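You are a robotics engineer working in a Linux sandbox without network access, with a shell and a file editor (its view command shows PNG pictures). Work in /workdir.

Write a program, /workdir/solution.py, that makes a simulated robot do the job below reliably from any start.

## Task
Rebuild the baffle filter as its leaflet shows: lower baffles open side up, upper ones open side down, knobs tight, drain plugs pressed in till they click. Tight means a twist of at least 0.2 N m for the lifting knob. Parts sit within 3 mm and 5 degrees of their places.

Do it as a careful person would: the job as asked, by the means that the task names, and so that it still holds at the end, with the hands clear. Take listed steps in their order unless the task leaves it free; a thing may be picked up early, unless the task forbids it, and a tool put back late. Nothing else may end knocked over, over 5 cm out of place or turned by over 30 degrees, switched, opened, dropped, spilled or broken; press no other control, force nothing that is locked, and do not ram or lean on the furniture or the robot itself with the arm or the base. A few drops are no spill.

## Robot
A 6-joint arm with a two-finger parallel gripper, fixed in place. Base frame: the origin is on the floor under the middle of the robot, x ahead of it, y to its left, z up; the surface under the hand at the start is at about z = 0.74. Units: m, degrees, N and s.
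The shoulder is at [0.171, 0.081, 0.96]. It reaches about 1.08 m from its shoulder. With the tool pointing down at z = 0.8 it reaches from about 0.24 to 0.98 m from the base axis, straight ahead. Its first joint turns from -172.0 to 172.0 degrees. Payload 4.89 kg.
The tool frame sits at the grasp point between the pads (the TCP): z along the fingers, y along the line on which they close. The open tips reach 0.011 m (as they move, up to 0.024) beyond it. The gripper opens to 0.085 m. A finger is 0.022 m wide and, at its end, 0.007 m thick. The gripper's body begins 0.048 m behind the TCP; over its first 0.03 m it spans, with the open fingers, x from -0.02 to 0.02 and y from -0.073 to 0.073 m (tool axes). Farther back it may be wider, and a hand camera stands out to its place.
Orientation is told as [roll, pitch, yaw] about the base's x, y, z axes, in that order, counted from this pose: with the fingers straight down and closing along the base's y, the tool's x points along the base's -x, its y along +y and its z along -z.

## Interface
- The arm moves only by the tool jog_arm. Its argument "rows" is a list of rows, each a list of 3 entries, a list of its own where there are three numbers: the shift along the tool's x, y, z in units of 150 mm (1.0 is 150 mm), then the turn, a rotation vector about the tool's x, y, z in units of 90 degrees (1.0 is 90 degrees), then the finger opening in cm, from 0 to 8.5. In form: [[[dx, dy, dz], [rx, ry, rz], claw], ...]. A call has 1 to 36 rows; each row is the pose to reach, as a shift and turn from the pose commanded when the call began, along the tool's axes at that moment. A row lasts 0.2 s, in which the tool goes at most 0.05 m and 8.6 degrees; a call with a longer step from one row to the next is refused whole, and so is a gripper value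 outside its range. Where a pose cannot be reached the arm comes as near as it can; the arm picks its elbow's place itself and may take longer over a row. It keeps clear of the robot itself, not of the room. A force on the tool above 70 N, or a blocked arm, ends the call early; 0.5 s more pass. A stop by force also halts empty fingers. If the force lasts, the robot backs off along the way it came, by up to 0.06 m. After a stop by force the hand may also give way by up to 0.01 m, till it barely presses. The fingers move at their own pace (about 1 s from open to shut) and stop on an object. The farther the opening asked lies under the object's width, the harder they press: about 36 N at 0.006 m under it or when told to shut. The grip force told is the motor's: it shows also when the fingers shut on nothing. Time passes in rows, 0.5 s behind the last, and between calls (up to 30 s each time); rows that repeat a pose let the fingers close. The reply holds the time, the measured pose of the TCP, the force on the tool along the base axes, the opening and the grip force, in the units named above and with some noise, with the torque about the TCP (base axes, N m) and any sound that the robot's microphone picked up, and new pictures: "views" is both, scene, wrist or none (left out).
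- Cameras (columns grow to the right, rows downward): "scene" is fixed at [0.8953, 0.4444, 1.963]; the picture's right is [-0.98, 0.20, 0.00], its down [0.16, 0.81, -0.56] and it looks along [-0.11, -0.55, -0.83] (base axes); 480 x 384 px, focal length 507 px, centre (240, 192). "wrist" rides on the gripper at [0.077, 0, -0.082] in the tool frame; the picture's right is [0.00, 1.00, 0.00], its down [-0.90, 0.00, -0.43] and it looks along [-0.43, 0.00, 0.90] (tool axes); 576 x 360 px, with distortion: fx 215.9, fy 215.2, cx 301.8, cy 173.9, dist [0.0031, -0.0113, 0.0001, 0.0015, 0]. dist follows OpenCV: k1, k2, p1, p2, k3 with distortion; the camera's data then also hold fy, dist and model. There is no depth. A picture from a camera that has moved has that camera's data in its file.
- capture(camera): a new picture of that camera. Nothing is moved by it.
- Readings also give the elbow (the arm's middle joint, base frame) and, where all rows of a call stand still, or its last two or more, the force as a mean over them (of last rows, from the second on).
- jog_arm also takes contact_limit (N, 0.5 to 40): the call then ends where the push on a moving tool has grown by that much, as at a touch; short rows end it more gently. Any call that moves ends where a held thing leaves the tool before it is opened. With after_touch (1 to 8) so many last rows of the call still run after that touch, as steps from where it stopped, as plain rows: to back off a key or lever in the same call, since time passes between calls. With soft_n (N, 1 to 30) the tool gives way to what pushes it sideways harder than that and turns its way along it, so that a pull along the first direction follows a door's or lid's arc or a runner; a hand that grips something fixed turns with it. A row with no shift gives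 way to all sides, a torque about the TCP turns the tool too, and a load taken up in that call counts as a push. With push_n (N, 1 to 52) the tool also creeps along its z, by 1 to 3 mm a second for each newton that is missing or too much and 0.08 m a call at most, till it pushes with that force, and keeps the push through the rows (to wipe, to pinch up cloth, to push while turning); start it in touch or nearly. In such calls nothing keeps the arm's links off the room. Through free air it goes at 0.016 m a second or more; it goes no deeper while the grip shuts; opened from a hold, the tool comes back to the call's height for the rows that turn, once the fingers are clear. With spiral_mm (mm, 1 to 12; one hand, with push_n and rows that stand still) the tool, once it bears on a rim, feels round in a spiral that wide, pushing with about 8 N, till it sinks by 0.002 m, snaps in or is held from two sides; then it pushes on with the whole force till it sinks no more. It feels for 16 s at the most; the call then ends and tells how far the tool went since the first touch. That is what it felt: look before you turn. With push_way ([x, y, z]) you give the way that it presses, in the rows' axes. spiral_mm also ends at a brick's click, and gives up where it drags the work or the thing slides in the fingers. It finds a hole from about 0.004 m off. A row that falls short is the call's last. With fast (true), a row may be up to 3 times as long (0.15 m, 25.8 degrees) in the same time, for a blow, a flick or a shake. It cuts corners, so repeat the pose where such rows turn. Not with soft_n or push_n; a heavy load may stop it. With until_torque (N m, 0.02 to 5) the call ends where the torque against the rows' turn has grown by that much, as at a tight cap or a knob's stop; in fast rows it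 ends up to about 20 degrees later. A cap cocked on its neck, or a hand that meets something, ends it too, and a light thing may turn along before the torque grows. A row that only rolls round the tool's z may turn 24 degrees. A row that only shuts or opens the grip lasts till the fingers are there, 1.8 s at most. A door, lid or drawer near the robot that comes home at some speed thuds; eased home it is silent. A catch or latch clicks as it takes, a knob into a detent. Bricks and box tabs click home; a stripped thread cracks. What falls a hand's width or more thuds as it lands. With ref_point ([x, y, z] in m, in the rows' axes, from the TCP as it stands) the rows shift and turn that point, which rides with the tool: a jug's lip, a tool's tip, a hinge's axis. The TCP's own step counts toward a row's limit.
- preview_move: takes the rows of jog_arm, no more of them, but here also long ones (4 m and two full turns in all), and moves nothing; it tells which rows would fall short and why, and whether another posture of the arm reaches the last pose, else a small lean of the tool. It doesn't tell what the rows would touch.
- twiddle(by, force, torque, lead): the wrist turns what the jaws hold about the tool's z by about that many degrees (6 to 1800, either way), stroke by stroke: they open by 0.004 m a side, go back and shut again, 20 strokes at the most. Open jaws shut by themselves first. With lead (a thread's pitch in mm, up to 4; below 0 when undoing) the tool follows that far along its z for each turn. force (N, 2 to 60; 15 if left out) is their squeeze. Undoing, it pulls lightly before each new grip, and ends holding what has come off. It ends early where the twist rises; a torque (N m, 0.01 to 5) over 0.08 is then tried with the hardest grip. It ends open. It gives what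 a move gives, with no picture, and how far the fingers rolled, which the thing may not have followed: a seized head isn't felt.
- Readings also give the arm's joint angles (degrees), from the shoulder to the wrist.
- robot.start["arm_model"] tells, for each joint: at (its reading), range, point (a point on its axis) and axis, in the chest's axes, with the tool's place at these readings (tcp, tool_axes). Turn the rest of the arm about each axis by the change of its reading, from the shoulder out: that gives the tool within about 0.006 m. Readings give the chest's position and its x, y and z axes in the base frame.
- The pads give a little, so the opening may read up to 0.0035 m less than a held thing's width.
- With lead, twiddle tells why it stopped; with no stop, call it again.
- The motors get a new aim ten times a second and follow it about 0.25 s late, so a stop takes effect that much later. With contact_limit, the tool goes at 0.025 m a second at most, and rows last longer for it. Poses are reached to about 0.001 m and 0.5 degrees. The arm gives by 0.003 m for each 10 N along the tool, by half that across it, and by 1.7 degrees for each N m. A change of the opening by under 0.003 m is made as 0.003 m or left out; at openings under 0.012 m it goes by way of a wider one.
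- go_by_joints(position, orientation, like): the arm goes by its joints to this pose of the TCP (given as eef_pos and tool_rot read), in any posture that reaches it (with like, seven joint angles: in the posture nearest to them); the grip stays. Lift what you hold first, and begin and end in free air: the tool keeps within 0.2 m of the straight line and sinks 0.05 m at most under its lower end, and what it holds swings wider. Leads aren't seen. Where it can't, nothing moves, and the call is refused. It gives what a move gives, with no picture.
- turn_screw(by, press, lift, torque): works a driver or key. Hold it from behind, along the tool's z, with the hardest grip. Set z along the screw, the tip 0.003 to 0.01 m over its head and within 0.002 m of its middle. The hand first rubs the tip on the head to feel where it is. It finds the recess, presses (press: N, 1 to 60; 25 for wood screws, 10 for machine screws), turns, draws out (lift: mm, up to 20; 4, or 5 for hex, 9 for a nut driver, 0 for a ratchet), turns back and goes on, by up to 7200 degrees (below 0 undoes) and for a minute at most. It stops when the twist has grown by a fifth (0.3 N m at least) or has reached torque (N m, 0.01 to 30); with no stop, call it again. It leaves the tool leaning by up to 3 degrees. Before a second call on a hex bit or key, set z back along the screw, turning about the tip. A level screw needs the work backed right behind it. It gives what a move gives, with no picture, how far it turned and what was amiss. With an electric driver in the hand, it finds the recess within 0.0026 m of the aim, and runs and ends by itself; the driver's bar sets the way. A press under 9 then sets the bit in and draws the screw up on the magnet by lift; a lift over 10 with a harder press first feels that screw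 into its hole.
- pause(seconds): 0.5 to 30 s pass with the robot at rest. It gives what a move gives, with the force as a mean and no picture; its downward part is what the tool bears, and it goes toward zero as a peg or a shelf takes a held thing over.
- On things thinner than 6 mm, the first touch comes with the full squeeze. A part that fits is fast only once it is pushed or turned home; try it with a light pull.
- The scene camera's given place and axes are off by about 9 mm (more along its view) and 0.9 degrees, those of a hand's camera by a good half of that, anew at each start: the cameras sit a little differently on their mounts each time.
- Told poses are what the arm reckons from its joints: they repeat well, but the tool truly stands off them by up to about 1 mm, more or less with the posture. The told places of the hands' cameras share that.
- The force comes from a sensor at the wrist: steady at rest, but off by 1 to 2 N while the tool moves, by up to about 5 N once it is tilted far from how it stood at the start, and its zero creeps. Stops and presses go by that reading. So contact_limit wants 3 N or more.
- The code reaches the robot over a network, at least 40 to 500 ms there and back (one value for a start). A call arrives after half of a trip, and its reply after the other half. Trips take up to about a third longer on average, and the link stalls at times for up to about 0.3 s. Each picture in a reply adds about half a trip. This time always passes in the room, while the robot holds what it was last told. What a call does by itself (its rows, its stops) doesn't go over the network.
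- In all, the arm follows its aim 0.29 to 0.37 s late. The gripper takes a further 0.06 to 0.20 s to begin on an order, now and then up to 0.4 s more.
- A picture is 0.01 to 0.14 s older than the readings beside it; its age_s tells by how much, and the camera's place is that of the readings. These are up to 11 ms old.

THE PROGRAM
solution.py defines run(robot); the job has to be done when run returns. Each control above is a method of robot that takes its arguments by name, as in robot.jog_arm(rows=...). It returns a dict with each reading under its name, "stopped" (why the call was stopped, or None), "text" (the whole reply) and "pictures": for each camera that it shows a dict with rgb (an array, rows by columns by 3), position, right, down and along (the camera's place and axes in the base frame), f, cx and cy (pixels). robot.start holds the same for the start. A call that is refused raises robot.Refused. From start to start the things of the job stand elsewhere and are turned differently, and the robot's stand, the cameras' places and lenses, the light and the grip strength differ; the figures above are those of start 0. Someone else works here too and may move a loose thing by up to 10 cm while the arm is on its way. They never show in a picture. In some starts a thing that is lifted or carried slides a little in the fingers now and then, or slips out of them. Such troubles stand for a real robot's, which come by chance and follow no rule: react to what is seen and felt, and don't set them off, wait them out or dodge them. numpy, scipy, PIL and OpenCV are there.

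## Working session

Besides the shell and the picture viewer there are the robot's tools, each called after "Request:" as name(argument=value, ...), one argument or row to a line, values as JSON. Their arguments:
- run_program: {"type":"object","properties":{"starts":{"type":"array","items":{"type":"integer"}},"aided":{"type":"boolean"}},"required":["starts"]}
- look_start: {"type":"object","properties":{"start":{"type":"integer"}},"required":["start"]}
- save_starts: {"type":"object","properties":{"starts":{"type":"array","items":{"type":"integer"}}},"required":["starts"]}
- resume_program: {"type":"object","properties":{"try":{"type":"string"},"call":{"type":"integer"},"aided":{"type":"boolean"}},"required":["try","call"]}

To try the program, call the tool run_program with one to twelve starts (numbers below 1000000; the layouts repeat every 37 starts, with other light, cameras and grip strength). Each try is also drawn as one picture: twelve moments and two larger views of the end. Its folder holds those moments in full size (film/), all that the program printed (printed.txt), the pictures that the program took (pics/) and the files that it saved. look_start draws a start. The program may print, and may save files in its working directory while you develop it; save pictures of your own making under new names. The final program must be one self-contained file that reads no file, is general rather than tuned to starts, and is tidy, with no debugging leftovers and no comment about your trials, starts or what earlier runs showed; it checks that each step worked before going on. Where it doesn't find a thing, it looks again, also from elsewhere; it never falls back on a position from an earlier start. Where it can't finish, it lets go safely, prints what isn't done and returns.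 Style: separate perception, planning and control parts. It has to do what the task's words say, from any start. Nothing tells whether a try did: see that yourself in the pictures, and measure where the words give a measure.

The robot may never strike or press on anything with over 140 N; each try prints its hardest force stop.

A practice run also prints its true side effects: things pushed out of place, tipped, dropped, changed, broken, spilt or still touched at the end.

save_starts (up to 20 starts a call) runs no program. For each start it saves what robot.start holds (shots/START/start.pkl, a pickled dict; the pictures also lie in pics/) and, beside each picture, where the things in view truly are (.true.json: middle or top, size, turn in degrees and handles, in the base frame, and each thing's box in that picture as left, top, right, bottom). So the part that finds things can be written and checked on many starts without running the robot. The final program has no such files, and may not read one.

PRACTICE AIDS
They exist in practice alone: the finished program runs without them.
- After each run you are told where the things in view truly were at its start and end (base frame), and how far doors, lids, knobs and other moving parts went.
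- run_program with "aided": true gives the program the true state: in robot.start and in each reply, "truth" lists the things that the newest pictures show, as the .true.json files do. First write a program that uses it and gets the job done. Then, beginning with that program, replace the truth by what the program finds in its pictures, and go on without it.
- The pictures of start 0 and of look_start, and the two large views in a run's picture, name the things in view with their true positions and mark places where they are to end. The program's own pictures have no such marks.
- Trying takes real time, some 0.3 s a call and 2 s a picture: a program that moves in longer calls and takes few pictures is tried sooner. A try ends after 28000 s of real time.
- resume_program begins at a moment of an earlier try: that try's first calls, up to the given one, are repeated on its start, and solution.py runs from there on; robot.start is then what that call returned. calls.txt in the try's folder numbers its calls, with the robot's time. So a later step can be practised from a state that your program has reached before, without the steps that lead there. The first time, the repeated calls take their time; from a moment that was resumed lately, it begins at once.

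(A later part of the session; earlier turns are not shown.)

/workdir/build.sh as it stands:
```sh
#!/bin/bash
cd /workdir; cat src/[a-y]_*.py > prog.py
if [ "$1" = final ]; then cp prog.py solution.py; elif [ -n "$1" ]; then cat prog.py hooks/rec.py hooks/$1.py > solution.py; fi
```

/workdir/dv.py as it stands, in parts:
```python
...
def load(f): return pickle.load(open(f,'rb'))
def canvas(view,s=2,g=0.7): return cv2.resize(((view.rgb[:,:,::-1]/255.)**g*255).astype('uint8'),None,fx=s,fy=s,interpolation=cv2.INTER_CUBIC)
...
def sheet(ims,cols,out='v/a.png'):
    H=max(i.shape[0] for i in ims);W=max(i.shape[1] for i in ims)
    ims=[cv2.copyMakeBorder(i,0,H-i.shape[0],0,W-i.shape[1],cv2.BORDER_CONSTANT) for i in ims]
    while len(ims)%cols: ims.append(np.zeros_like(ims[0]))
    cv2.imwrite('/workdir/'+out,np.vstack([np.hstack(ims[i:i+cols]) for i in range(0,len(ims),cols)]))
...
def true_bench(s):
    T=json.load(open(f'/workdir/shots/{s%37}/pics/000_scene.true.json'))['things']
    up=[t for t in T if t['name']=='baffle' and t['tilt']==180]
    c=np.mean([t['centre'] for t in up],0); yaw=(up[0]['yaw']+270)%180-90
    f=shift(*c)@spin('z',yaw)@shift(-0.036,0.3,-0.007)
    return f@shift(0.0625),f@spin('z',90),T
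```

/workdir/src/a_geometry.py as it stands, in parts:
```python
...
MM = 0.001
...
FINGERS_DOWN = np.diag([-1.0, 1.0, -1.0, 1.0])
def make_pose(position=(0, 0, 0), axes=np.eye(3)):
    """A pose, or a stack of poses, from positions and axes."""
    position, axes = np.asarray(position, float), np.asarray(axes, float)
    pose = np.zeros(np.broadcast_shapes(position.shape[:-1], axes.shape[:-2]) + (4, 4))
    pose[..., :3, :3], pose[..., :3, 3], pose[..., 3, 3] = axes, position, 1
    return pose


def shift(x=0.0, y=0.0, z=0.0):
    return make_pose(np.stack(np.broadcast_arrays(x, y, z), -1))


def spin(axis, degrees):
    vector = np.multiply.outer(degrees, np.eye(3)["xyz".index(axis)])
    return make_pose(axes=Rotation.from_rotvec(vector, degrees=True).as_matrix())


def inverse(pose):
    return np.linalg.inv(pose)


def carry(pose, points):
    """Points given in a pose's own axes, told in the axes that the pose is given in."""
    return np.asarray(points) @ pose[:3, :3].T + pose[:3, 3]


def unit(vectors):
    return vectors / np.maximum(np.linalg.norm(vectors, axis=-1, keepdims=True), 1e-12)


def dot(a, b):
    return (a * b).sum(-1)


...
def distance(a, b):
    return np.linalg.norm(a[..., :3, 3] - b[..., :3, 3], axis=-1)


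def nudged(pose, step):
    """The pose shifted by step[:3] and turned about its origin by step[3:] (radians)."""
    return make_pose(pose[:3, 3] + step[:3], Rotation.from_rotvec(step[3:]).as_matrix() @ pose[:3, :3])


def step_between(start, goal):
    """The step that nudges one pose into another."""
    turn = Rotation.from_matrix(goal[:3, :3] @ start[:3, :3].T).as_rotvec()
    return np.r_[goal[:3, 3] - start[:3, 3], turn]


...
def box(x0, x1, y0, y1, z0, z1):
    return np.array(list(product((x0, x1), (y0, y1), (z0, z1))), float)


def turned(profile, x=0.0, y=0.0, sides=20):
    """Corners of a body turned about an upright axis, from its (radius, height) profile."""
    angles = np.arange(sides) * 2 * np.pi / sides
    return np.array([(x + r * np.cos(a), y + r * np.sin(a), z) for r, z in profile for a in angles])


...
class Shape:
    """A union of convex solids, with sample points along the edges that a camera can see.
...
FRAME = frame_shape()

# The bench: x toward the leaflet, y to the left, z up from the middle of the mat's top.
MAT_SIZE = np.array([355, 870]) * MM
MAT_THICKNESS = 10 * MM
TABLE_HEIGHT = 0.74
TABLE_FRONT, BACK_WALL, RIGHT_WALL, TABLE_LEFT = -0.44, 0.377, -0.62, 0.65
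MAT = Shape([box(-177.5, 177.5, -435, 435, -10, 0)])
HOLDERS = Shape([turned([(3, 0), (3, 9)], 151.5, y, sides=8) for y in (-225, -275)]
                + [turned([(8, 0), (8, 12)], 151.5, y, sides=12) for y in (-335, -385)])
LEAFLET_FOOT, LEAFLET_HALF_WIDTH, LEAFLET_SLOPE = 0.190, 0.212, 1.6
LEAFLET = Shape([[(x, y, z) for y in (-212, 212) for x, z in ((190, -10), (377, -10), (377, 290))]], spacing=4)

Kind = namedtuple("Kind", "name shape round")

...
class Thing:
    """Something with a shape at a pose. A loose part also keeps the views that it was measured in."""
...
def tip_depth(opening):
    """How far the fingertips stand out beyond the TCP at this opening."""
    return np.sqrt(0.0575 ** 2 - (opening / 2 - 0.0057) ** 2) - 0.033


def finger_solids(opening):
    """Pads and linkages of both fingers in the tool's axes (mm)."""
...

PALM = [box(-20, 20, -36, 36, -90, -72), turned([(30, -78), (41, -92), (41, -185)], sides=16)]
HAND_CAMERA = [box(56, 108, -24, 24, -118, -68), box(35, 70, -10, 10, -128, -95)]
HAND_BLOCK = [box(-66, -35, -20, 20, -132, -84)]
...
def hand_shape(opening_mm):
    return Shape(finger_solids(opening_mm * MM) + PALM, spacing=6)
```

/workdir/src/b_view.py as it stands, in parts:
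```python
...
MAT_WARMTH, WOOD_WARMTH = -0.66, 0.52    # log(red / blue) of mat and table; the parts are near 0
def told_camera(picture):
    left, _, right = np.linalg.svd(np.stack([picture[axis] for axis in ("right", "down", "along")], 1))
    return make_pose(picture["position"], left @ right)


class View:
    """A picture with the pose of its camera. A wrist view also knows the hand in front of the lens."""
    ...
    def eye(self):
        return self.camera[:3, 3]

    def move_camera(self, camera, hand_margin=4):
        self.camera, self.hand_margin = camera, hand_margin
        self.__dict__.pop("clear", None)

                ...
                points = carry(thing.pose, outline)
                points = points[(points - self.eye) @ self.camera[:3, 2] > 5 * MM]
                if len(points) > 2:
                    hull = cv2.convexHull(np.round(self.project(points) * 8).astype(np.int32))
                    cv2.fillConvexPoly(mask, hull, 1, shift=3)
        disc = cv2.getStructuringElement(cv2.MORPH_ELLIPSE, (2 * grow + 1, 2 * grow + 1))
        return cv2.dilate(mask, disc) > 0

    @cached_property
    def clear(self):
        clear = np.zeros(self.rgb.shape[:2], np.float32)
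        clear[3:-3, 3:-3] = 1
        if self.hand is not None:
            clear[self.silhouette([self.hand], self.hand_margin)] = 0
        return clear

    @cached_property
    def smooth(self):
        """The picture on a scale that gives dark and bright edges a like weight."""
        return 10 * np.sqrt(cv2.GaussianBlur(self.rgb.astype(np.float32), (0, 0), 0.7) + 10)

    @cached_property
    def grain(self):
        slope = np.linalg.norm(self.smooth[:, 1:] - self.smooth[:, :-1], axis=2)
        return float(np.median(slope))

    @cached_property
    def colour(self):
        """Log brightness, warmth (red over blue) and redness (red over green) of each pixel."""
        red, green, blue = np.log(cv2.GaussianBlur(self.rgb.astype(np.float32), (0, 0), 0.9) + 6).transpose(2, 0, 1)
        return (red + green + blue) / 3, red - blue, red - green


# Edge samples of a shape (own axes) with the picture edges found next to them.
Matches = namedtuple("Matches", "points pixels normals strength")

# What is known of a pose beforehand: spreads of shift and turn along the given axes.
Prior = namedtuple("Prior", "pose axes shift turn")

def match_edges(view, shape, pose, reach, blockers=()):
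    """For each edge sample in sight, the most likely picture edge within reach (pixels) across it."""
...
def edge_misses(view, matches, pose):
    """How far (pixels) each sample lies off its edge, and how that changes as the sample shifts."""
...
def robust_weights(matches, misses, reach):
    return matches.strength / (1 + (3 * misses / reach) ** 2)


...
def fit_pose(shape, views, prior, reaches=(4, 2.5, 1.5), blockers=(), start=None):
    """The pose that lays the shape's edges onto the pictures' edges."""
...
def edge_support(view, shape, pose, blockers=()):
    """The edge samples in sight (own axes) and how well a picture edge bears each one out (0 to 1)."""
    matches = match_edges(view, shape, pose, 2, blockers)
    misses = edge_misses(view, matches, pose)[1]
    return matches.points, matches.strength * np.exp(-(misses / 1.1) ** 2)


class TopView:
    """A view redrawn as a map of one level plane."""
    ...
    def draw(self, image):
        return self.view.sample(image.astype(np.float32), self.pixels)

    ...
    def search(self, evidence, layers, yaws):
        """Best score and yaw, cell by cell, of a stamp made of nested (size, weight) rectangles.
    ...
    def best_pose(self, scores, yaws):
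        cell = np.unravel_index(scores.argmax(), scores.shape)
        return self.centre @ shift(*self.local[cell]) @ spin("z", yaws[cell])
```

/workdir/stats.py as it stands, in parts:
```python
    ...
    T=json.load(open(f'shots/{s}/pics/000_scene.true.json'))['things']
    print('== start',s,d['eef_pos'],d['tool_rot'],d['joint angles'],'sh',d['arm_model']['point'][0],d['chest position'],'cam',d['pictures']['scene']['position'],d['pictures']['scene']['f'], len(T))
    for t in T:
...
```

```bash
cd /workdir/src; python3 - <<'E'
import re
s=open('a_geometry.py').read()
a=s.index('# The bench:'); b=s.index('Kind = namedtuple')
s=s[:a]+'''# The bench: x toward the leaflet, y to the left, z up from the middle of the mat's top.
MAT_SIZE = np.array([359, 878]) * MM
MAT_THICKNESS = 10 * MM
TABLE_HEIGHT = 0.74
TABLE_FRONT, BACK_WALL, RIGHT_WALL, TABLE_LEFT = -0.44, 0.374, -0.62, 0.65
MAT = Shape([box(-179.5, 179.5, -439, 439, -10, 0)])
HOLDERS = Shape([turned([(2.5, 0), (2.5, 9)], 148.5, y, sides=8) for y in (-226, -276)]
                + [turned([(7.5, 0), (7.5, 12)], 148.5, y, sides=12) for y in (-336, -386)])
LEAFLET_FOOT, LEAFLET_SIDES, LEAFLET_SLOPE = 0.192, (-0.232, 0.196), 1.83
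LEAFLET = Shape([[(x, y, z) for y in (-232, 196) for x, z in ((192, -10), (340, 260), (374, -10))]], spacing=4)

'''+s[b:]
s=s.replace("PALM = [box(-20, 20, -36, 36, -90, -72), turned([(30, -78), (41, -92), (41, -185)], sides=16)]","PALM = [box(-20, 20, -36, 36, -90, -63), turned([(30, -74), (41, -92), (41, -185)], sides=16)]")
open('a_geometry.py','w').write(s)
s=open('b_view.py').read()
a=s.index('    @cached_property\n    def colour'); b=s.index('# Edge samples of a shape')
s=s[:a]+'''    @cached_property
    def logs(self):
        return np.log(cv2.GaussianBlur(self.rgb.astype(np.float32), (0, 0), 0.9) + 6)

    @cached_property
    def warmth(self):
        """Red over blue with the colour cast taken out: -1 on the mat, 0 on grey, 1 on the table."""
        warmth = self.logs[..., 0] - self.logs[..., 2]
        few = warmth[::4, ::4]
        casts = np.r_[few[few < MAT_WARMTH / 2] - MAT_WARMTH, few[few > WOOD_WARMTH / 2] - WOOD_WARMTH, 0]
        warmth = warmth - np.median(casts)
        return warmth / np.where(warmth < 0, -MAT_WARMTH, WOOD_WARMTH)

    @cached_property
    def grey(self):
        """How surely each pixel is neither mat nor table (0 to 1)."""
        return np.clip((0.7 - np.abs(self.warmth)) / 0.35, 0, 1)

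    @cached_property
    def red(self):
        """How surely each pixel is red (0 to 1)."""
        red, green, blue = self.logs.transpose(2, 0, 1)
        return np.clip((red - green - np.abs(green - blue) - 0.15) / 0.3, 0, 1)

    @cached_property
    def light(self):
        return self.logs.mean(2)


'''+s[b:]
open('b_view.py','w').write(s)
E
cat > c_bench.py <<'E'


LEVEL = np.eye(3)


def level_prior(pose, height=0.05):
    """The prior for something that lies flat at a known height, anywhere near."""
    return Prior(pose, LEVEL, (50, 50, height), (0.01, 0.01, 10))


def mean_support(views, shape, pose, blockers=()):
    support = np.concatenate([edge_support(view, shape, pose, blockers)[1] for view in views])
    return support.mean() if len(support) >= 12 else 0.0


def find_bench(views, near, half_size, yaws):
    """The bench's pose from the blue mat, or None; its x points away from the robot."""
    maps = [TopView(view, near, half_size, 6 * MM) for view in views]
    blue = np.clip(sum(top.draw(-top.view.warmth) * top.seen for top in maps), -1, 1)
    scores, best_yaws = maps[0].search(blue, [(MAT_SIZE, 1), (MAT_SIZE + 0.07, -1)], yaws)
    if scores.max() < 0.5:
        return None
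    bench = maps[0].best_pose(scores, best_yaws)
    bench = fit_pose(MAT, views, level_prior(bench), (10, 6, 4, 2.5, 1.5))
    return bench if bench[:3, 0] @ bench[:3, 3] > 0 else bench @ spin("z", 180)


def find_frame(view, bench, loose=False):
    """The frame's pose from its grey ring, or None. Loose lets it take up the error of the camera's pose."""
    top = TopView(view, bench @ shift(z=14 * MM), (0.36, 0.42), 3 * MM)
    layers = [((0.250, 0.125), -0.3), ((0.328, 0.204), 1), ((0.362, 0.238), -0.7)]
    scores, yaws = top.search((top.draw(view.grey) - 0.4) * top.seen, layers, range(0, 180, 3))
    pose = top.best_pose(scores, yaws) @ shift(z=-14 * MM)
    prior = Prior(pose, LEVEL, (50, 50, 10), (1, 1, 10)) if loose else level_prior(pose)
    pose = fit_pose(FRAME, [view], prior, (8, 5, 3, 2, 1.5))
    return pose if mean_support([view], FRAME, pose) > 0.45 else None


class WristCamera:
    """Turns replies into views, and measures how the camera really sits on the hand."""

    def __init__(self, start):
        self.told_mount = inverse(tool_pose(start)) @ told_camera(start["pictures"]["wrist"])
        self.mount, self.calibrated = self.told_mount, False

    def view(self, reply):
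        picture = reply["pictures"]["wrist"]
        tool = make_pose(reply["eef_pos"], (told_camera(picture) @ inverse(self.told_mount))[:3, :3])
        hand = Thing(hand_shape(round(reply["gripper_width"] / MM)), tool)
        view = View(picture, tool @ self.mount, hand)
        view.hand_margin = 2 if self.calibrated else 20
        return view

    def calibrate(self, views, sightings):
        """Fit the mount and the frame's pose to views of the frame; sightings are its poses view by view."""
        first = sightings[0]
        twins = [min(pose, pose @ spin("z", 180), key=lambda p: -p[:3, 0] @ first[:3, 0]) for pose in sightings]
        frame = shift(first[0, 3], first[1, 3], TABLE_HEIGHT + MAT_THICKNESS) @ spin("z", heading(first))
        priors = (level_prior(frame, height=0.3), Prior(self.told_mount, LEVEL, (8, 8, 8), (0.7, 0.7, 0.7)))
        information = np.zeros((12, 12))
        information[:6, :6], information[6:, 6:] = map(prior_information, priors)
        found = [match_edges(view, FRAME, pose, 1.5) for view, pose in zip(views, twins)]
        for reach in (60, 20, 6, 2.5, 1.5, 1.5):
            if reach < 3:
                found = [match_edges(view, FRAME, frame, reach) for view in views]
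            for _ in range(2):
                normal = information.copy()
                pull = information @ np.r_[step_between(frame, priors[0].pose), step_between(self.mount, self.told_mount)]
                for view, matches in zip(views, found):
                    points, misses, slopes = edge_misses(view, matches, frame)
                    tool_axes = view.hand.pose[:3, :3]
                    rows = np.c_[slopes, np.cross(points - frame[:3, 3], slopes),
                                 -slopes @ tool_axes, -np.cross(points - view.eye, slopes) @ tool_axes]
                    weighted = rows.T * robust_weights(matches, misses, reach)
                    normal, pull = normal + weighted @ rows, pull - weighted @ misses
                step = np.linalg.solve(normal, pull)
                frame, self.mount = nudged(frame, step[:6]), nudged(self.mount, step[6:])
                for view in views:
                    view.move_camera(view.hand.pose @ self.mount)
        self.calibrated = min(mean_support([view], FRAME, frame) for view in views) > 0.4
        return frame if self.calibrated else None
E
python3 - <<'E'
s=open('/workdir/src/a_geometry.py').read()
s=s.replace('''def nudged(''','''def heading(pose):
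    """The direction of a pose's x axis about the vertical."""
    return np.degrees(np.arctan2(pose[1, 0], pose[0, 0]))


def tool_pose(reading):
    axes = Rotation.from_euler("xyz", reading["tool_rot"], degrees=True).as_matrix()
    return make_pose(reading["eef_pos"], axes) @ FINGERS_DOWN


def nudged(''')
open('/workdir/src/a_geometry.py','w').write(s)
E
cat > g_space.py <<'E'


# =====================================================================================
# Planning
# =====================================================================================

Posture = namedtuple("Posture", "reachable roll zero_roll joints")


class Kinematics:
    """The arm's posture for a tool pose: three parallel joints, a wrist set off to the side, a roll joint."""

    SIDE_OFFSET, WRIST_LINK, HAND_LENGTH = 0.134, 0.100, 0.242
    SPAN = (0.25, 0.810)
    ROLL_LIMIT = 170

    def __init__(self, start):
        self.shoulder = np.add(start["chest position"], start["arm_model"]["point"][0])

    def posture(self, tools):
        """Whether the poses can be reached, their last joint's angle and zero, and the wrist joints' places."""
        along, tool_x = tools[..., :3, 2], tools[..., :3, 0]
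        wrist = tools[..., :3, 3] - self.HAND_LENGTH * along - self.shoulder
        radius = np.hypot(wrist[..., 0], wrist[..., 1])
        base = np.arctan2(wrist[..., 1], wrist[..., 0]) - np.arcsin(self.SIDE_OFFSET / np.maximum(radius, 0.15))
        side = np.stack([-np.sin(base), np.cos(base), np.zeros_like(base)], -1)
        zero_roll = unit(np.cross(side, along))
        link = wrist + self.WRIST_LINK * zero_roll
        forearm = link - self.SIDE_OFFSET * side
        span = np.linalg.norm(forearm, axis=-1)
        roll = np.degrees(np.arctan2(dot(np.cross(zero_roll, tool_x), along), dot(zero_roll, tool_x)))
        reachable = ((span > self.SPAN[0]) & (span < self.SPAN[1]) & (radius > 0.3)
                     & (np.abs(roll) < self.ROLL_LIMIT) & (np.abs(dot(side, along)) < 0.9))
        return Posture(reachable, roll, zero_roll, np.stack([wrist, link, forearm], -2) + self.shoulder)

    def blend(self, start, goal, fractions):
        """Poses on the straight way between two, turned so that the last joint never passes its stop."""
        fractions = np.asarray(fractions)[:, None]
        tools = start + fractions[..., None] * (goal - start)
        along = tools[:, :3, 2] = unit(tools[:, :3, 2])
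        first, last = self.posture(np.stack([start, goal])).roll
        roll, zero = np.radians(first + fractions * (last - first)), self.posture(tools).zero_roll
        tools[:, :3, 0] = zero * np.cos(roll) + np.cross(along, zero) * np.sin(roll)
        tools[:, :3, 1] = np.cross(along, tools[:, :3, 0])
        return tools

    def radius(self, positions):
        return np.linalg.norm((positions - self.shoulder)[..., :2], axis=-1)


def surface_points(solids, spacing):
    """Points along the edges and the face diagonals of convex solids (mm in, metres out)."""
    points = []
    for corners in map(np.asarray, solids):
        for i, j in {tuple(sorted(pair)) for face in ConvexHull(corners).simplices for pair in zip(face, np.roll(face, 1))}:
            count = int(np.linalg.norm(corners[i] - corners[j]) / spacing) + 2
            points.append(np.linspace(corners[i], corners[j], count))
    points = np.vstack(points)
    return points[np.unique(np.round(points / (spacing / 2)), axis=0, return_index=True)[1]] * MM


@lru_cache(maxsize=None)
def hand_points(opening_mm):
    """Points on the fingertips and on the rest of the hand, in the tool's axes."""
    fingers = finger_solids(opening_mm * MM)
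    tips = surface_points(fingers[:4], 4)
    tips = np.vstack([tips[tips[:, 2] > tip_depth(opening_mm * MM) - 30 * MM], np.vstack(fingers[:2]) * MM])
    return tips, surface_points(fingers[4:] + PALM + HAND_CAMERA + HAND_BLOCK, 24)


JOINT_BALL = 0.068 * unit(np.array([p for p in product((-1, 0, 1), (-1, 0, 1), (-1, 0)) if any(p)], float))


class Terrain:
    """The height of everything that the arm can run into, on a millimetre grid over the bench."""

    CORNER, CELLS = np.array([-0.50, -0.70]), (950, 1450)

    def __init__(self, bench, things):
        self.bench, self.into_bench = bench, inverse(bench)
        layer = np.full(self.CELLS, -MAT_THICKNESS, np.float32)
        solids = [carry(self.into_bench @ thing.pose, corners)
                  for thing in (Thing(MAT, bench), Thing(HOLDERS, bench), *things) for corners in thing.shape.corners]
        for corners in sorted(solids, key=lambda corners: corners[:, 2].max()):
            outline = np.round((corners[:, 1::-1] - self.CORNER[::-1]) / MM).astype(np.int32)
            cv2.fillConvexPoly(layer, cv2.convexHull(outline), float(corners[:, 2].max()))
        self.heights = np.maximum(layer, self.room())

    @classmethod
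    @lru_cache(maxsize=None)
    def room(cls):
        """Table, leaflet and walls."""
        x, y = (cls.CORNER[k] + np.arange(cls.CELLS[k]) * MM for k in (0, 1))
        x, y = x[:, None], y[None]
        leaflet = np.clip((x - LEAFLET_FOOT) * LEAFLET_SLOPE, 0, 0.28) * (y > LEAFLET_SIDES[0]) * (y < LEAFLET_SIDES[1])
        return np.where((x > BACK_WALL) | (y < RIGHT_WALL), 3.0, leaflet - MAT_THICKNESS).astype(np.float32)

    @cached_property
    def tight(self):
        return cv2.dilate(self.heights, np.ones((3, 3), np.uint8))

    @cached_property
    def wide(self):
        return cv2.dilate(self.heights, np.ones((19, 19), np.uint8))

    @cached_property
    def room_around(self):
        """Each cell's distance from the nearest thing, step or table edge."""
        level = self.heights[::3, ::3]
        steps = cv2.morphologyEx(level, cv2.MORPH_GRADIENT, np.ones((3, 3), np.uint8)) > MM
        free = (level < MM) & ~steps
        free[:int((TABLE_FRONT - self.CORNER[0]) / MM / 3)] = False
        free[:, int((TABLE_LEFT - self.CORNER[1]) / MM / 3):] = False
        room = cv2.distanceTransform(free.astype(np.uint8), cv2.DIST_L2, 3) * 3 * MM
        return room.repeat(3, 0).repeat(3, 1)

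    def read(self, grid, points):
        """A grid's values under points given in the bench's axes."""
        i, j = (np.clip(((points[..., k] - self.CORNER[k]) / MM + 0.5).astype(int), 0, self.CELLS[k] - 1) for k in (0, 1))
        return grid[i, j]

    def under(self, grid, points):
        return self.read(grid, carry(self.into_bench, points))

    def height_under(self, points):
        return self.under(self.heights, points) + self.bench[2, 3]

    def gap(self, grid, poses, points, floor=-1.0):
        """For each pose, the least height of its points over a grid."""
        poses = self.into_bench @ poses
        placed = points @ poses[:, :3, :3].transpose(0, 2, 1) + poses[:, None, :3, 3]
        return (placed[..., 2] - np.maximum(self.read(grid, placed), floor)).min(1)


class Space:
    """Where the arm can be, and how it gets there."""

    TIP_GAP, BULK_GAP, TRAVEL_GAP = 1.2 * MM, 4 * MM, 14 * MM
    UNSEEN = 20 * MM    # on its way the hand stays over anything this high that may have been put down

    def __init__(self, kinematics, terrain):
        self.kinematics, self.terrain = kinematics, terrain

    def joint_gap(self, posture):
        balls = make_pose(posture.joints.reshape(-1, 3))
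        return self.terrain.gap(self.terrain.wide, balls, JOINT_BALL).reshape(-1, 3).min(1)

    def fits(self, tools, openings, tips=True):
        """Which tool poses can be reached without touching anything, at each of the given openings."""
        terrain = self.terrain
        posture = self.kinematics.posture(tools)
        good = posture.reachable & (self.joint_gap(posture) > self.BULK_GAP)
        for opening in openings:
            tip_points, bulk_points = hand_points(round(opening / MM))
            if tips:
                good[good] = terrain.gap(terrain.tight, tools[good], tip_points) > self.TIP_GAP
            good[good] = terrain.gap(terrain.wide, tools[good], bulk_points) > self.BULK_GAP
        return good

    def lift_needed(self, tools, opening, load=()):
        """How far each pose has to be raised to be safe for travel."""
        points = np.vstack([*hand_points(round(opening / MM)), *load])
        gaps = self.terrain.gap(self.terrain.wide, tools, points, floor=self.UNSEEN)
        return np.maximum(self.TRAVEL_GAP - np.minimum(gaps, self.joint_gap(self.kinematics.posture(tools))), 0)

    def arch(self, start, goal, opening, load):
        """The straight way between two poses, bent up over what lies between; None if that fails."""
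        fractions = np.linspace(0, 1, 49)
        tools = self.kinematics.blend(start, goal, fractions)
        lift = self.lift_needed(tools, opening, load)
        if lift.max() > 0.2:
            return None
        corners = np.r_[np.c_[fractions, lift], [(0, -1), (1, -1)]]
        top = np.sort([i for i in ConvexHull(corners).vertices if i < len(lift)])
        tools[:, 2, 3] += np.interp(fractions, fractions[top], lift[top])
        return tools

    def route(self, start, goal, opening, load=()):
        """Legs of poses that lead clear of everything from start to goal; near a wall by way of the middle."""
        arches = [self.arch(start, goal, opening, load)]
        if arches[0] is None:
            middle = carry(self.terrain.bench, (-0.1, 0, 0.16))
            stops = [start, *(self.upright_at(middle, pose) for pose in (start, goal)), goal]
            arches = [self.arch(a, b, opening, load) for a, b in zip(stops, stops[1:])]
            if any(arch is None for arch in arches):
                return None
        legs, here = [], start
        for arch in arches:
            legs += [np.stack([here, arch[0]]), arch]
            here = arch[-1]
        return legs + [np.stack([here, goal])]

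    def upright_at(self, position, like):
        """The pose at a position with the fingers down and the last joint as in another pose."""
        upright = make_pose(position) @ FINGERS_DOWN
        return upright @ spin("z", self.kinematics.posture(like).roll - self.kinematics.posture(upright).roll)

    def viewpoint(self, target, eye, mount, start, opening, yaw=None):
        """A tool pose that has the target well in the picture and the camera as near to `eye` as can be."""
        yaws = np.arange(0, 360, 15) if yaw is None else [yaw]
        axes = np.array([spin("z", a) @ FINGERS_DOWN @ spin("y", b) for a in yaws for b in (0, 12, 24, 36, 48)])
        inward = unit((carry(self.terrain.bench, (-0.25, 0, 0)) - eye) * (1, 1, 0))
        back = np.repeat(np.arange(0, 0.31, 0.03), len(axes))
        axes = np.tile(axes, (len(back) // len(axes), 1, 1))
        cameras = make_pose(eye + back[:, None] * inward, (axes @ mount)[:, :3, :3])
        tools = cameras @ inverse(mount)
        sight = np.einsum("nij,ni->nj", cameras[:, :3, :3], target - cameras[:, :3, 3])
        sideways, downward = np.degrees(np.arctan2(sight[:, :2], sight[:, 2:])).T
        turn = self.kinematics.posture(tools).roll - self.kinematics.posture(start).roll
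        costs = back / 0.03 + (sideways / 18) ** 2 + ((downward + 14) / 8) ** 2 + np.abs(turn) / 60
        order = np.argsort(costs)[:600]
        order = order[self.fits(tools[order], [opening])]
        order = order[self.lift_needed(tools[order], opening) == 0]
        return tools[order[0]] if len(order) else None
E
cat > m_control.py <<'E'


# =====================================================================================
# Control
# =====================================================================================

FULLY_OPEN = 0.085


class Interrupted(Exception):
    """A move ended before its goal."""


def turn_between(a, b):
    cosine = (np.einsum("...ij,...ij", a[..., :3, :3], b[..., :3, :3]) - 1) / 2
    return np.degrees(np.arccos(np.clip(cosine, -1, 1)))


def paced(poses, stride, turn, eased=False):
    """One pose a row along a chain of poses, at a mean stride and turn for each row."""
    efforts = np.maximum(distance(poses[:-1], poses[1:]) / stride, turn_between(poses[:-1], poses[1:]) / turn)
    marks = np.r_[0, np.cumsum(efforts + 1e-9)]
    if marks[-1] < 0.004:
        return []
    count = int(np.ceil(marks[-1]))
    shares = np.arange(1, count + 1) / count
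    if eased:
        shares = shares * shares * (3 - 2 * shares)
    rows = []
    for place in np.interp(shares * marks[-1], marks, np.arange(len(poses))):
        i = min(int(place), len(poses) - 2)
        rows.append(nudged(poses[i], step_between(poses[i], poses[i + 1]) * (place - i)))
    return rows


class Arm:
    """Sends poses to the robot and keeps track of the pose last commanded."""

    def __init__(self, robot):
        self.robot, self.reading = robot, robot.start
        self.aim, self.opening = self.tool, min(robot.start["gripper_width"], FULLY_OPEN)

    @property
    def tool(self):
        return tool_pose(self.reading)

    @property
    def width(self):
        return self.reading["gripper_width"]

    @property
    def force(self):
        return np.array(self.reading.get("mean force", self.reading["force"]))

    @property
    def roll(self):
        return self.reading["joint angles"][-1]

    def jog(self, rows, **options):
        """One call; rows are (shift, rotation vector, opening) from the commanded pose, in the tool's axes."""
        table = [[[float(x) / 0.15 for x in move], [float(x) / 90 for x in turn], float(opening) * 100]
                 for move, turn, opening in rows]
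        self.reading = self.robot.jog_arm(rows=table, **options)
        move, turn, self.opening = rows[-1]
        self.aim = self.aim @ make_pose(move, Rotation.from_rotvec(turn, degrees=True).as_matrix())
        if self.reading["stopped"]:
            self.aim = self.tool
        return self.reading

    def follow(self, steps, picture=False, **options):
        """Go through (pose, opening) steps, a row each. Tells why it stopped early, or None."""
        steps = list(steps) + [steps[-1]] * (2 if picture else 0)
        while steps:
            rows, into_tool = [], inverse(self.aim)
            while steps and len(rows) < 36 and (not rows or turn_between(self.aim, steps[0][0]) < 150):
                pose, opening = steps.pop(0)
                local = into_tool @ pose
                rows.append((local[:3, 3], Rotation.from_matrix(local[:3, :3]).as_rotvec(degrees=True), opening))
            views = {"views": "wrist"} if picture and not steps else {}
            if self.jog(rows, **options, **views)["stopped"]:
                return self.reading["stopped"]
        return None

    def travel(self, legs, opening=None, picture=False):
        """Go along legs through free air; the fingers change to the opening on the way."""
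        opening = self.opening if opening is None else opening
        poses = [pose for leg in legs for pose in paced(leg, 0.05, 14, eased=True)] or [legs[-1][-1]]
        stop = self.follow([(pose, opening) for pose in poses], picture, fast=True)
        if stop:
            raise Interrupted(stop)
        self.aim = nudged(self.aim, 0.3 * step_between(self.aim, self.tool))

    def line(self, poses, stride, opening=None):
        """Steps along straight lines from the commanded pose through the given ones."""
        opening = self.opening if opening is None else opening
        legs = [paced(np.stack(pair), stride, 6) for pair in zip([self.aim, *poses], poses)]
        return [(pose, opening) for leg in legs for pose in leg] or [(poses[-1], opening)]

    def feel(self, poses, force):
        """Creep through the poses till something pushes back; tells whether it did."""
        return self.follow(self.line(poses, 5 * MM), contact_limit=force) is not None

    def grip(self, opening):
        self.follow([(self.aim, opening)])
        return self.width

    def hold_still(self):
        """Stand still for a picture."""
        if self.follow([(self.aim, self.opening)], picture=True):
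            self.follow([(self.aim, self.opening)], picture=True)
E
cd ..; cat > hooks/rec.py <<'E'


# ---- development recorder ----
import pickle as _pk, time as _tm
class _Rec:
    def __init__(s,robot): s._r=robot; s.start=robot.start; s.Refused=robot.Refused; s.n=0; s.f=open('log.pkl','wb'); _pk.dump(('start',{},robot.start),s.f)
    def __getattr__(s,name):
        fn=getattr(s._r,name)
        def call(**kw):
            r=fn(**kw); s.n+=1; _pk.dump((name,kw,r),s.f); s.f.flush(); return r
        return call
E
cat >> dv.py <<'E'
def log(d):
    f=open(glob.glob('/workdir/runs/'+d+'*/log.pkl')[0] if not d.endswith('.pkl') else d,'rb'); o=[]
    while True:
        try: o.append(pickle.load(f))
        except EOFError: return o
E
sed -i 's/return f@shift(0.0625)/return f@shift(0.0657)/' dv.py
./build.sh; cat > t.py <<'E'
from dv import *
ims=[]
for s in range(37):
    st=load(f'shots/{s}/start.pkl'); p=st['pictures']['scene']; v=View(p,told_camera(p)); b,f,_=true_bench(s); t=time.time()
    e=find_bench([v],shift(0.55,0,0.75),(0.7,1.1),range(0,180,3)); dt=time.time()-t
    d=step_between(b,e); k=Kinematics(st); q=k.posture(tool_pose(st))
    w=WristCamera(st); wv=w.view(st); t=time.time(); fr=find_frame(wv,e,True)
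    print(s,(d[:2]*1000).round(0),np.degrees(d[5]).round(1),'%.2f'%dt,q.roll.round(1),st['joint angles'][-1],'frame',None if fr is None else ((fr[:3,3]-f[:3,3])*1000).round(0),None if fr is None else round(mean_support([wv],FRAME,fr),2),'%.2f'%(time.time()-t))
    if s%3==0:
        im=canvas(v,1); 
        e2=fit_pose(MAT,[v],Prior(e,LEVEL,(50,50,10),(1,1,5)),(4,2,1.5))
        for sh in(MAT,LEAFLET,Shape([box(TABLE_FRONT/MM,BACK_WALL/MM,RIGHT_WALL/MM,TABLE_LEFT/MM,-10.5,-10)])): draw(im,v,sh,e2)
        ims.append(im)
sheet(ims[:12],4)
E
time python3 t.py
```

```text
0 [-5. 10.] -1.2 0.29 -53.8 -53.8 frame [ 2.  0. -0.] 0.51 0.30
1 [-12. -14.] -0.6 0.28 -69.3 -69.3 frame [ 2.  2. -6.] 0.7 0.28
2 [24. -6.] 0.1 0.28 -69.6 -69.6 frame [-10.   9.   0.] 0.62 0.27
3 [-6. 32.] -0.7 0.27 -76.7 -76.8 frame [2. 4. 8.] 0.55 0.27
4 [ 12. -19.] -0.3 0.28 -8.3 -8.2 frame [-0.  0. -5.] 0.67 0.27
5 [-16.  10.] -0.5 0.28 -16.5 -16.6 frame [ 1.  4. -7.] 0.73 0.26
6 [-0. 11.] 0.7 0.27 -61.3 -61.3 frame [  3.   6. -10.] 0.67 0.26
7 [20. 11.] 1.0 0.27 -55.4 -55.5 frame None None 0.26
8 [4. 7.] -0.4 0.28 -11.1 -11.1 frame [4. 5. 0.] 0.72 0.27
9 [3. 2.] 0.2 0.28 -26.7 -26.7 frame [-1. -2. -2.] 0.69 0.27
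10 [-13.  -9.] 1.2 0.28 -67.5 -67.5 frame [-4. -5. -1.] 0.55 0.26
11 [ -1. -10.] -0.7 0.28 -45.8 -45.7 frame [-8. -4. -0.] 0.63 0.26
12 [-9. -0.] 0.6 0.27 -16.8 -16.8 frame [-5. -4. -3.] 0.68 0.26
13 [4. 3.] -0.4 0.27 -62.7 -62.7 frame [ 1. -7.  2.] 0.62 0.26
14 [-4.  7.] 0.3 0.27 -33.7 -33.8 frame [ 6. -3.  3.] 0.57 0.26
15 [-4. -1.] -0.4 0.28 1.1 1.1 frame [-4. -5.  1.] 0.62 0.28
16 [4. 5.] 0.1 0.28 -23.4 -23.3 frame [ 7. -2. -2.] 0.74 0.27
17 [-15.   2.] -0.1 0.28 -37.8 -37.7 frame None None 0.26
18 [-16.  -3.] 0.1 0.27 -12.3 -12.4 frame [ -3.  -8. -11.] 0.71 0.28
19 [31.  6.] 0.4 0.27 -69.6 -69.6 frame [-4.  3.  1.] 0.57 0.27
20 [-22.  -1.] -0.7 0.27 -57.0 -56.9 frame [ 5. 30. -8.] 0.45 0.26
21 [-18. -12.] -0.4 0.27 -78.1 -78.1 frame [9. 2. 1.] 0.73 0.26
22 [25. 27.] -0.8 0.28 -64.2 -64.2 frame [-8. -3. -0.] 0.61 0.27
23 [9. 4.] 0.1 0.28 -5.9 -5.9 frame [-7.  3.  4.] 0.73 0.30
24 [-12.  -6.] -1.3 0.31 -37.0 -37.0 frame [-7. -1.  3.] 0.68 0.29
25 [17. 18.] 0.1 0.31 39.5 39.5 frame [ 6. -4.  5.] 0.58 0.30
26 [ 3. -8.] 0.0 0.31 20.9 20.9 frame [ 2. -1.  2.] 0.61 0.28
27 [-16.   3.] 0.5 0.27 -61.2 -61.2 frame [ 4. -4.  7.] 0.58 0.28
28 [  8. -14.] -0.2 0.28 -59.2 -59.2 frame [-4.  0. -3.] 0.72 0.27
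29 [  9. -18.] -0.2 0.28 -31.0 -31.0 frame [-1. -4.  0.] 0.55 0.28
30 [-8.  2.] 0.1 0.28 -37.3 -37.2 frame [-2. -1.  0.] 0.61 0.26
31 [10.  5.] -0.8 0.28 35.6 35.5 frame [-9. -2.  0.] 0.48 0.26
32 [-4.  6.] 0.7 0.27 -68.6 -68.6 frame [ 1.  0. -1.] 0.67 0.26
33 [ 6. 33.] 0.1 0.27 -37.6 -37.6 frame [-1. -2. -7.] 0.68 0.28
34 [-22.  28.] -0.8 0.28 -37.6 -37.6 frame None None 0.26
35 [-10. -14.] 0.5 0.28 27.8 27.7 frame [-2.  1.  8.] 0.7 0.27
36 [-16.  -1.] -0.8 0.28 0.7 0.7 frame [-2.  1.  1.] 0.74 0.27
real	0m21.266s
user	0m26.666s
sys	0m0.419s
```

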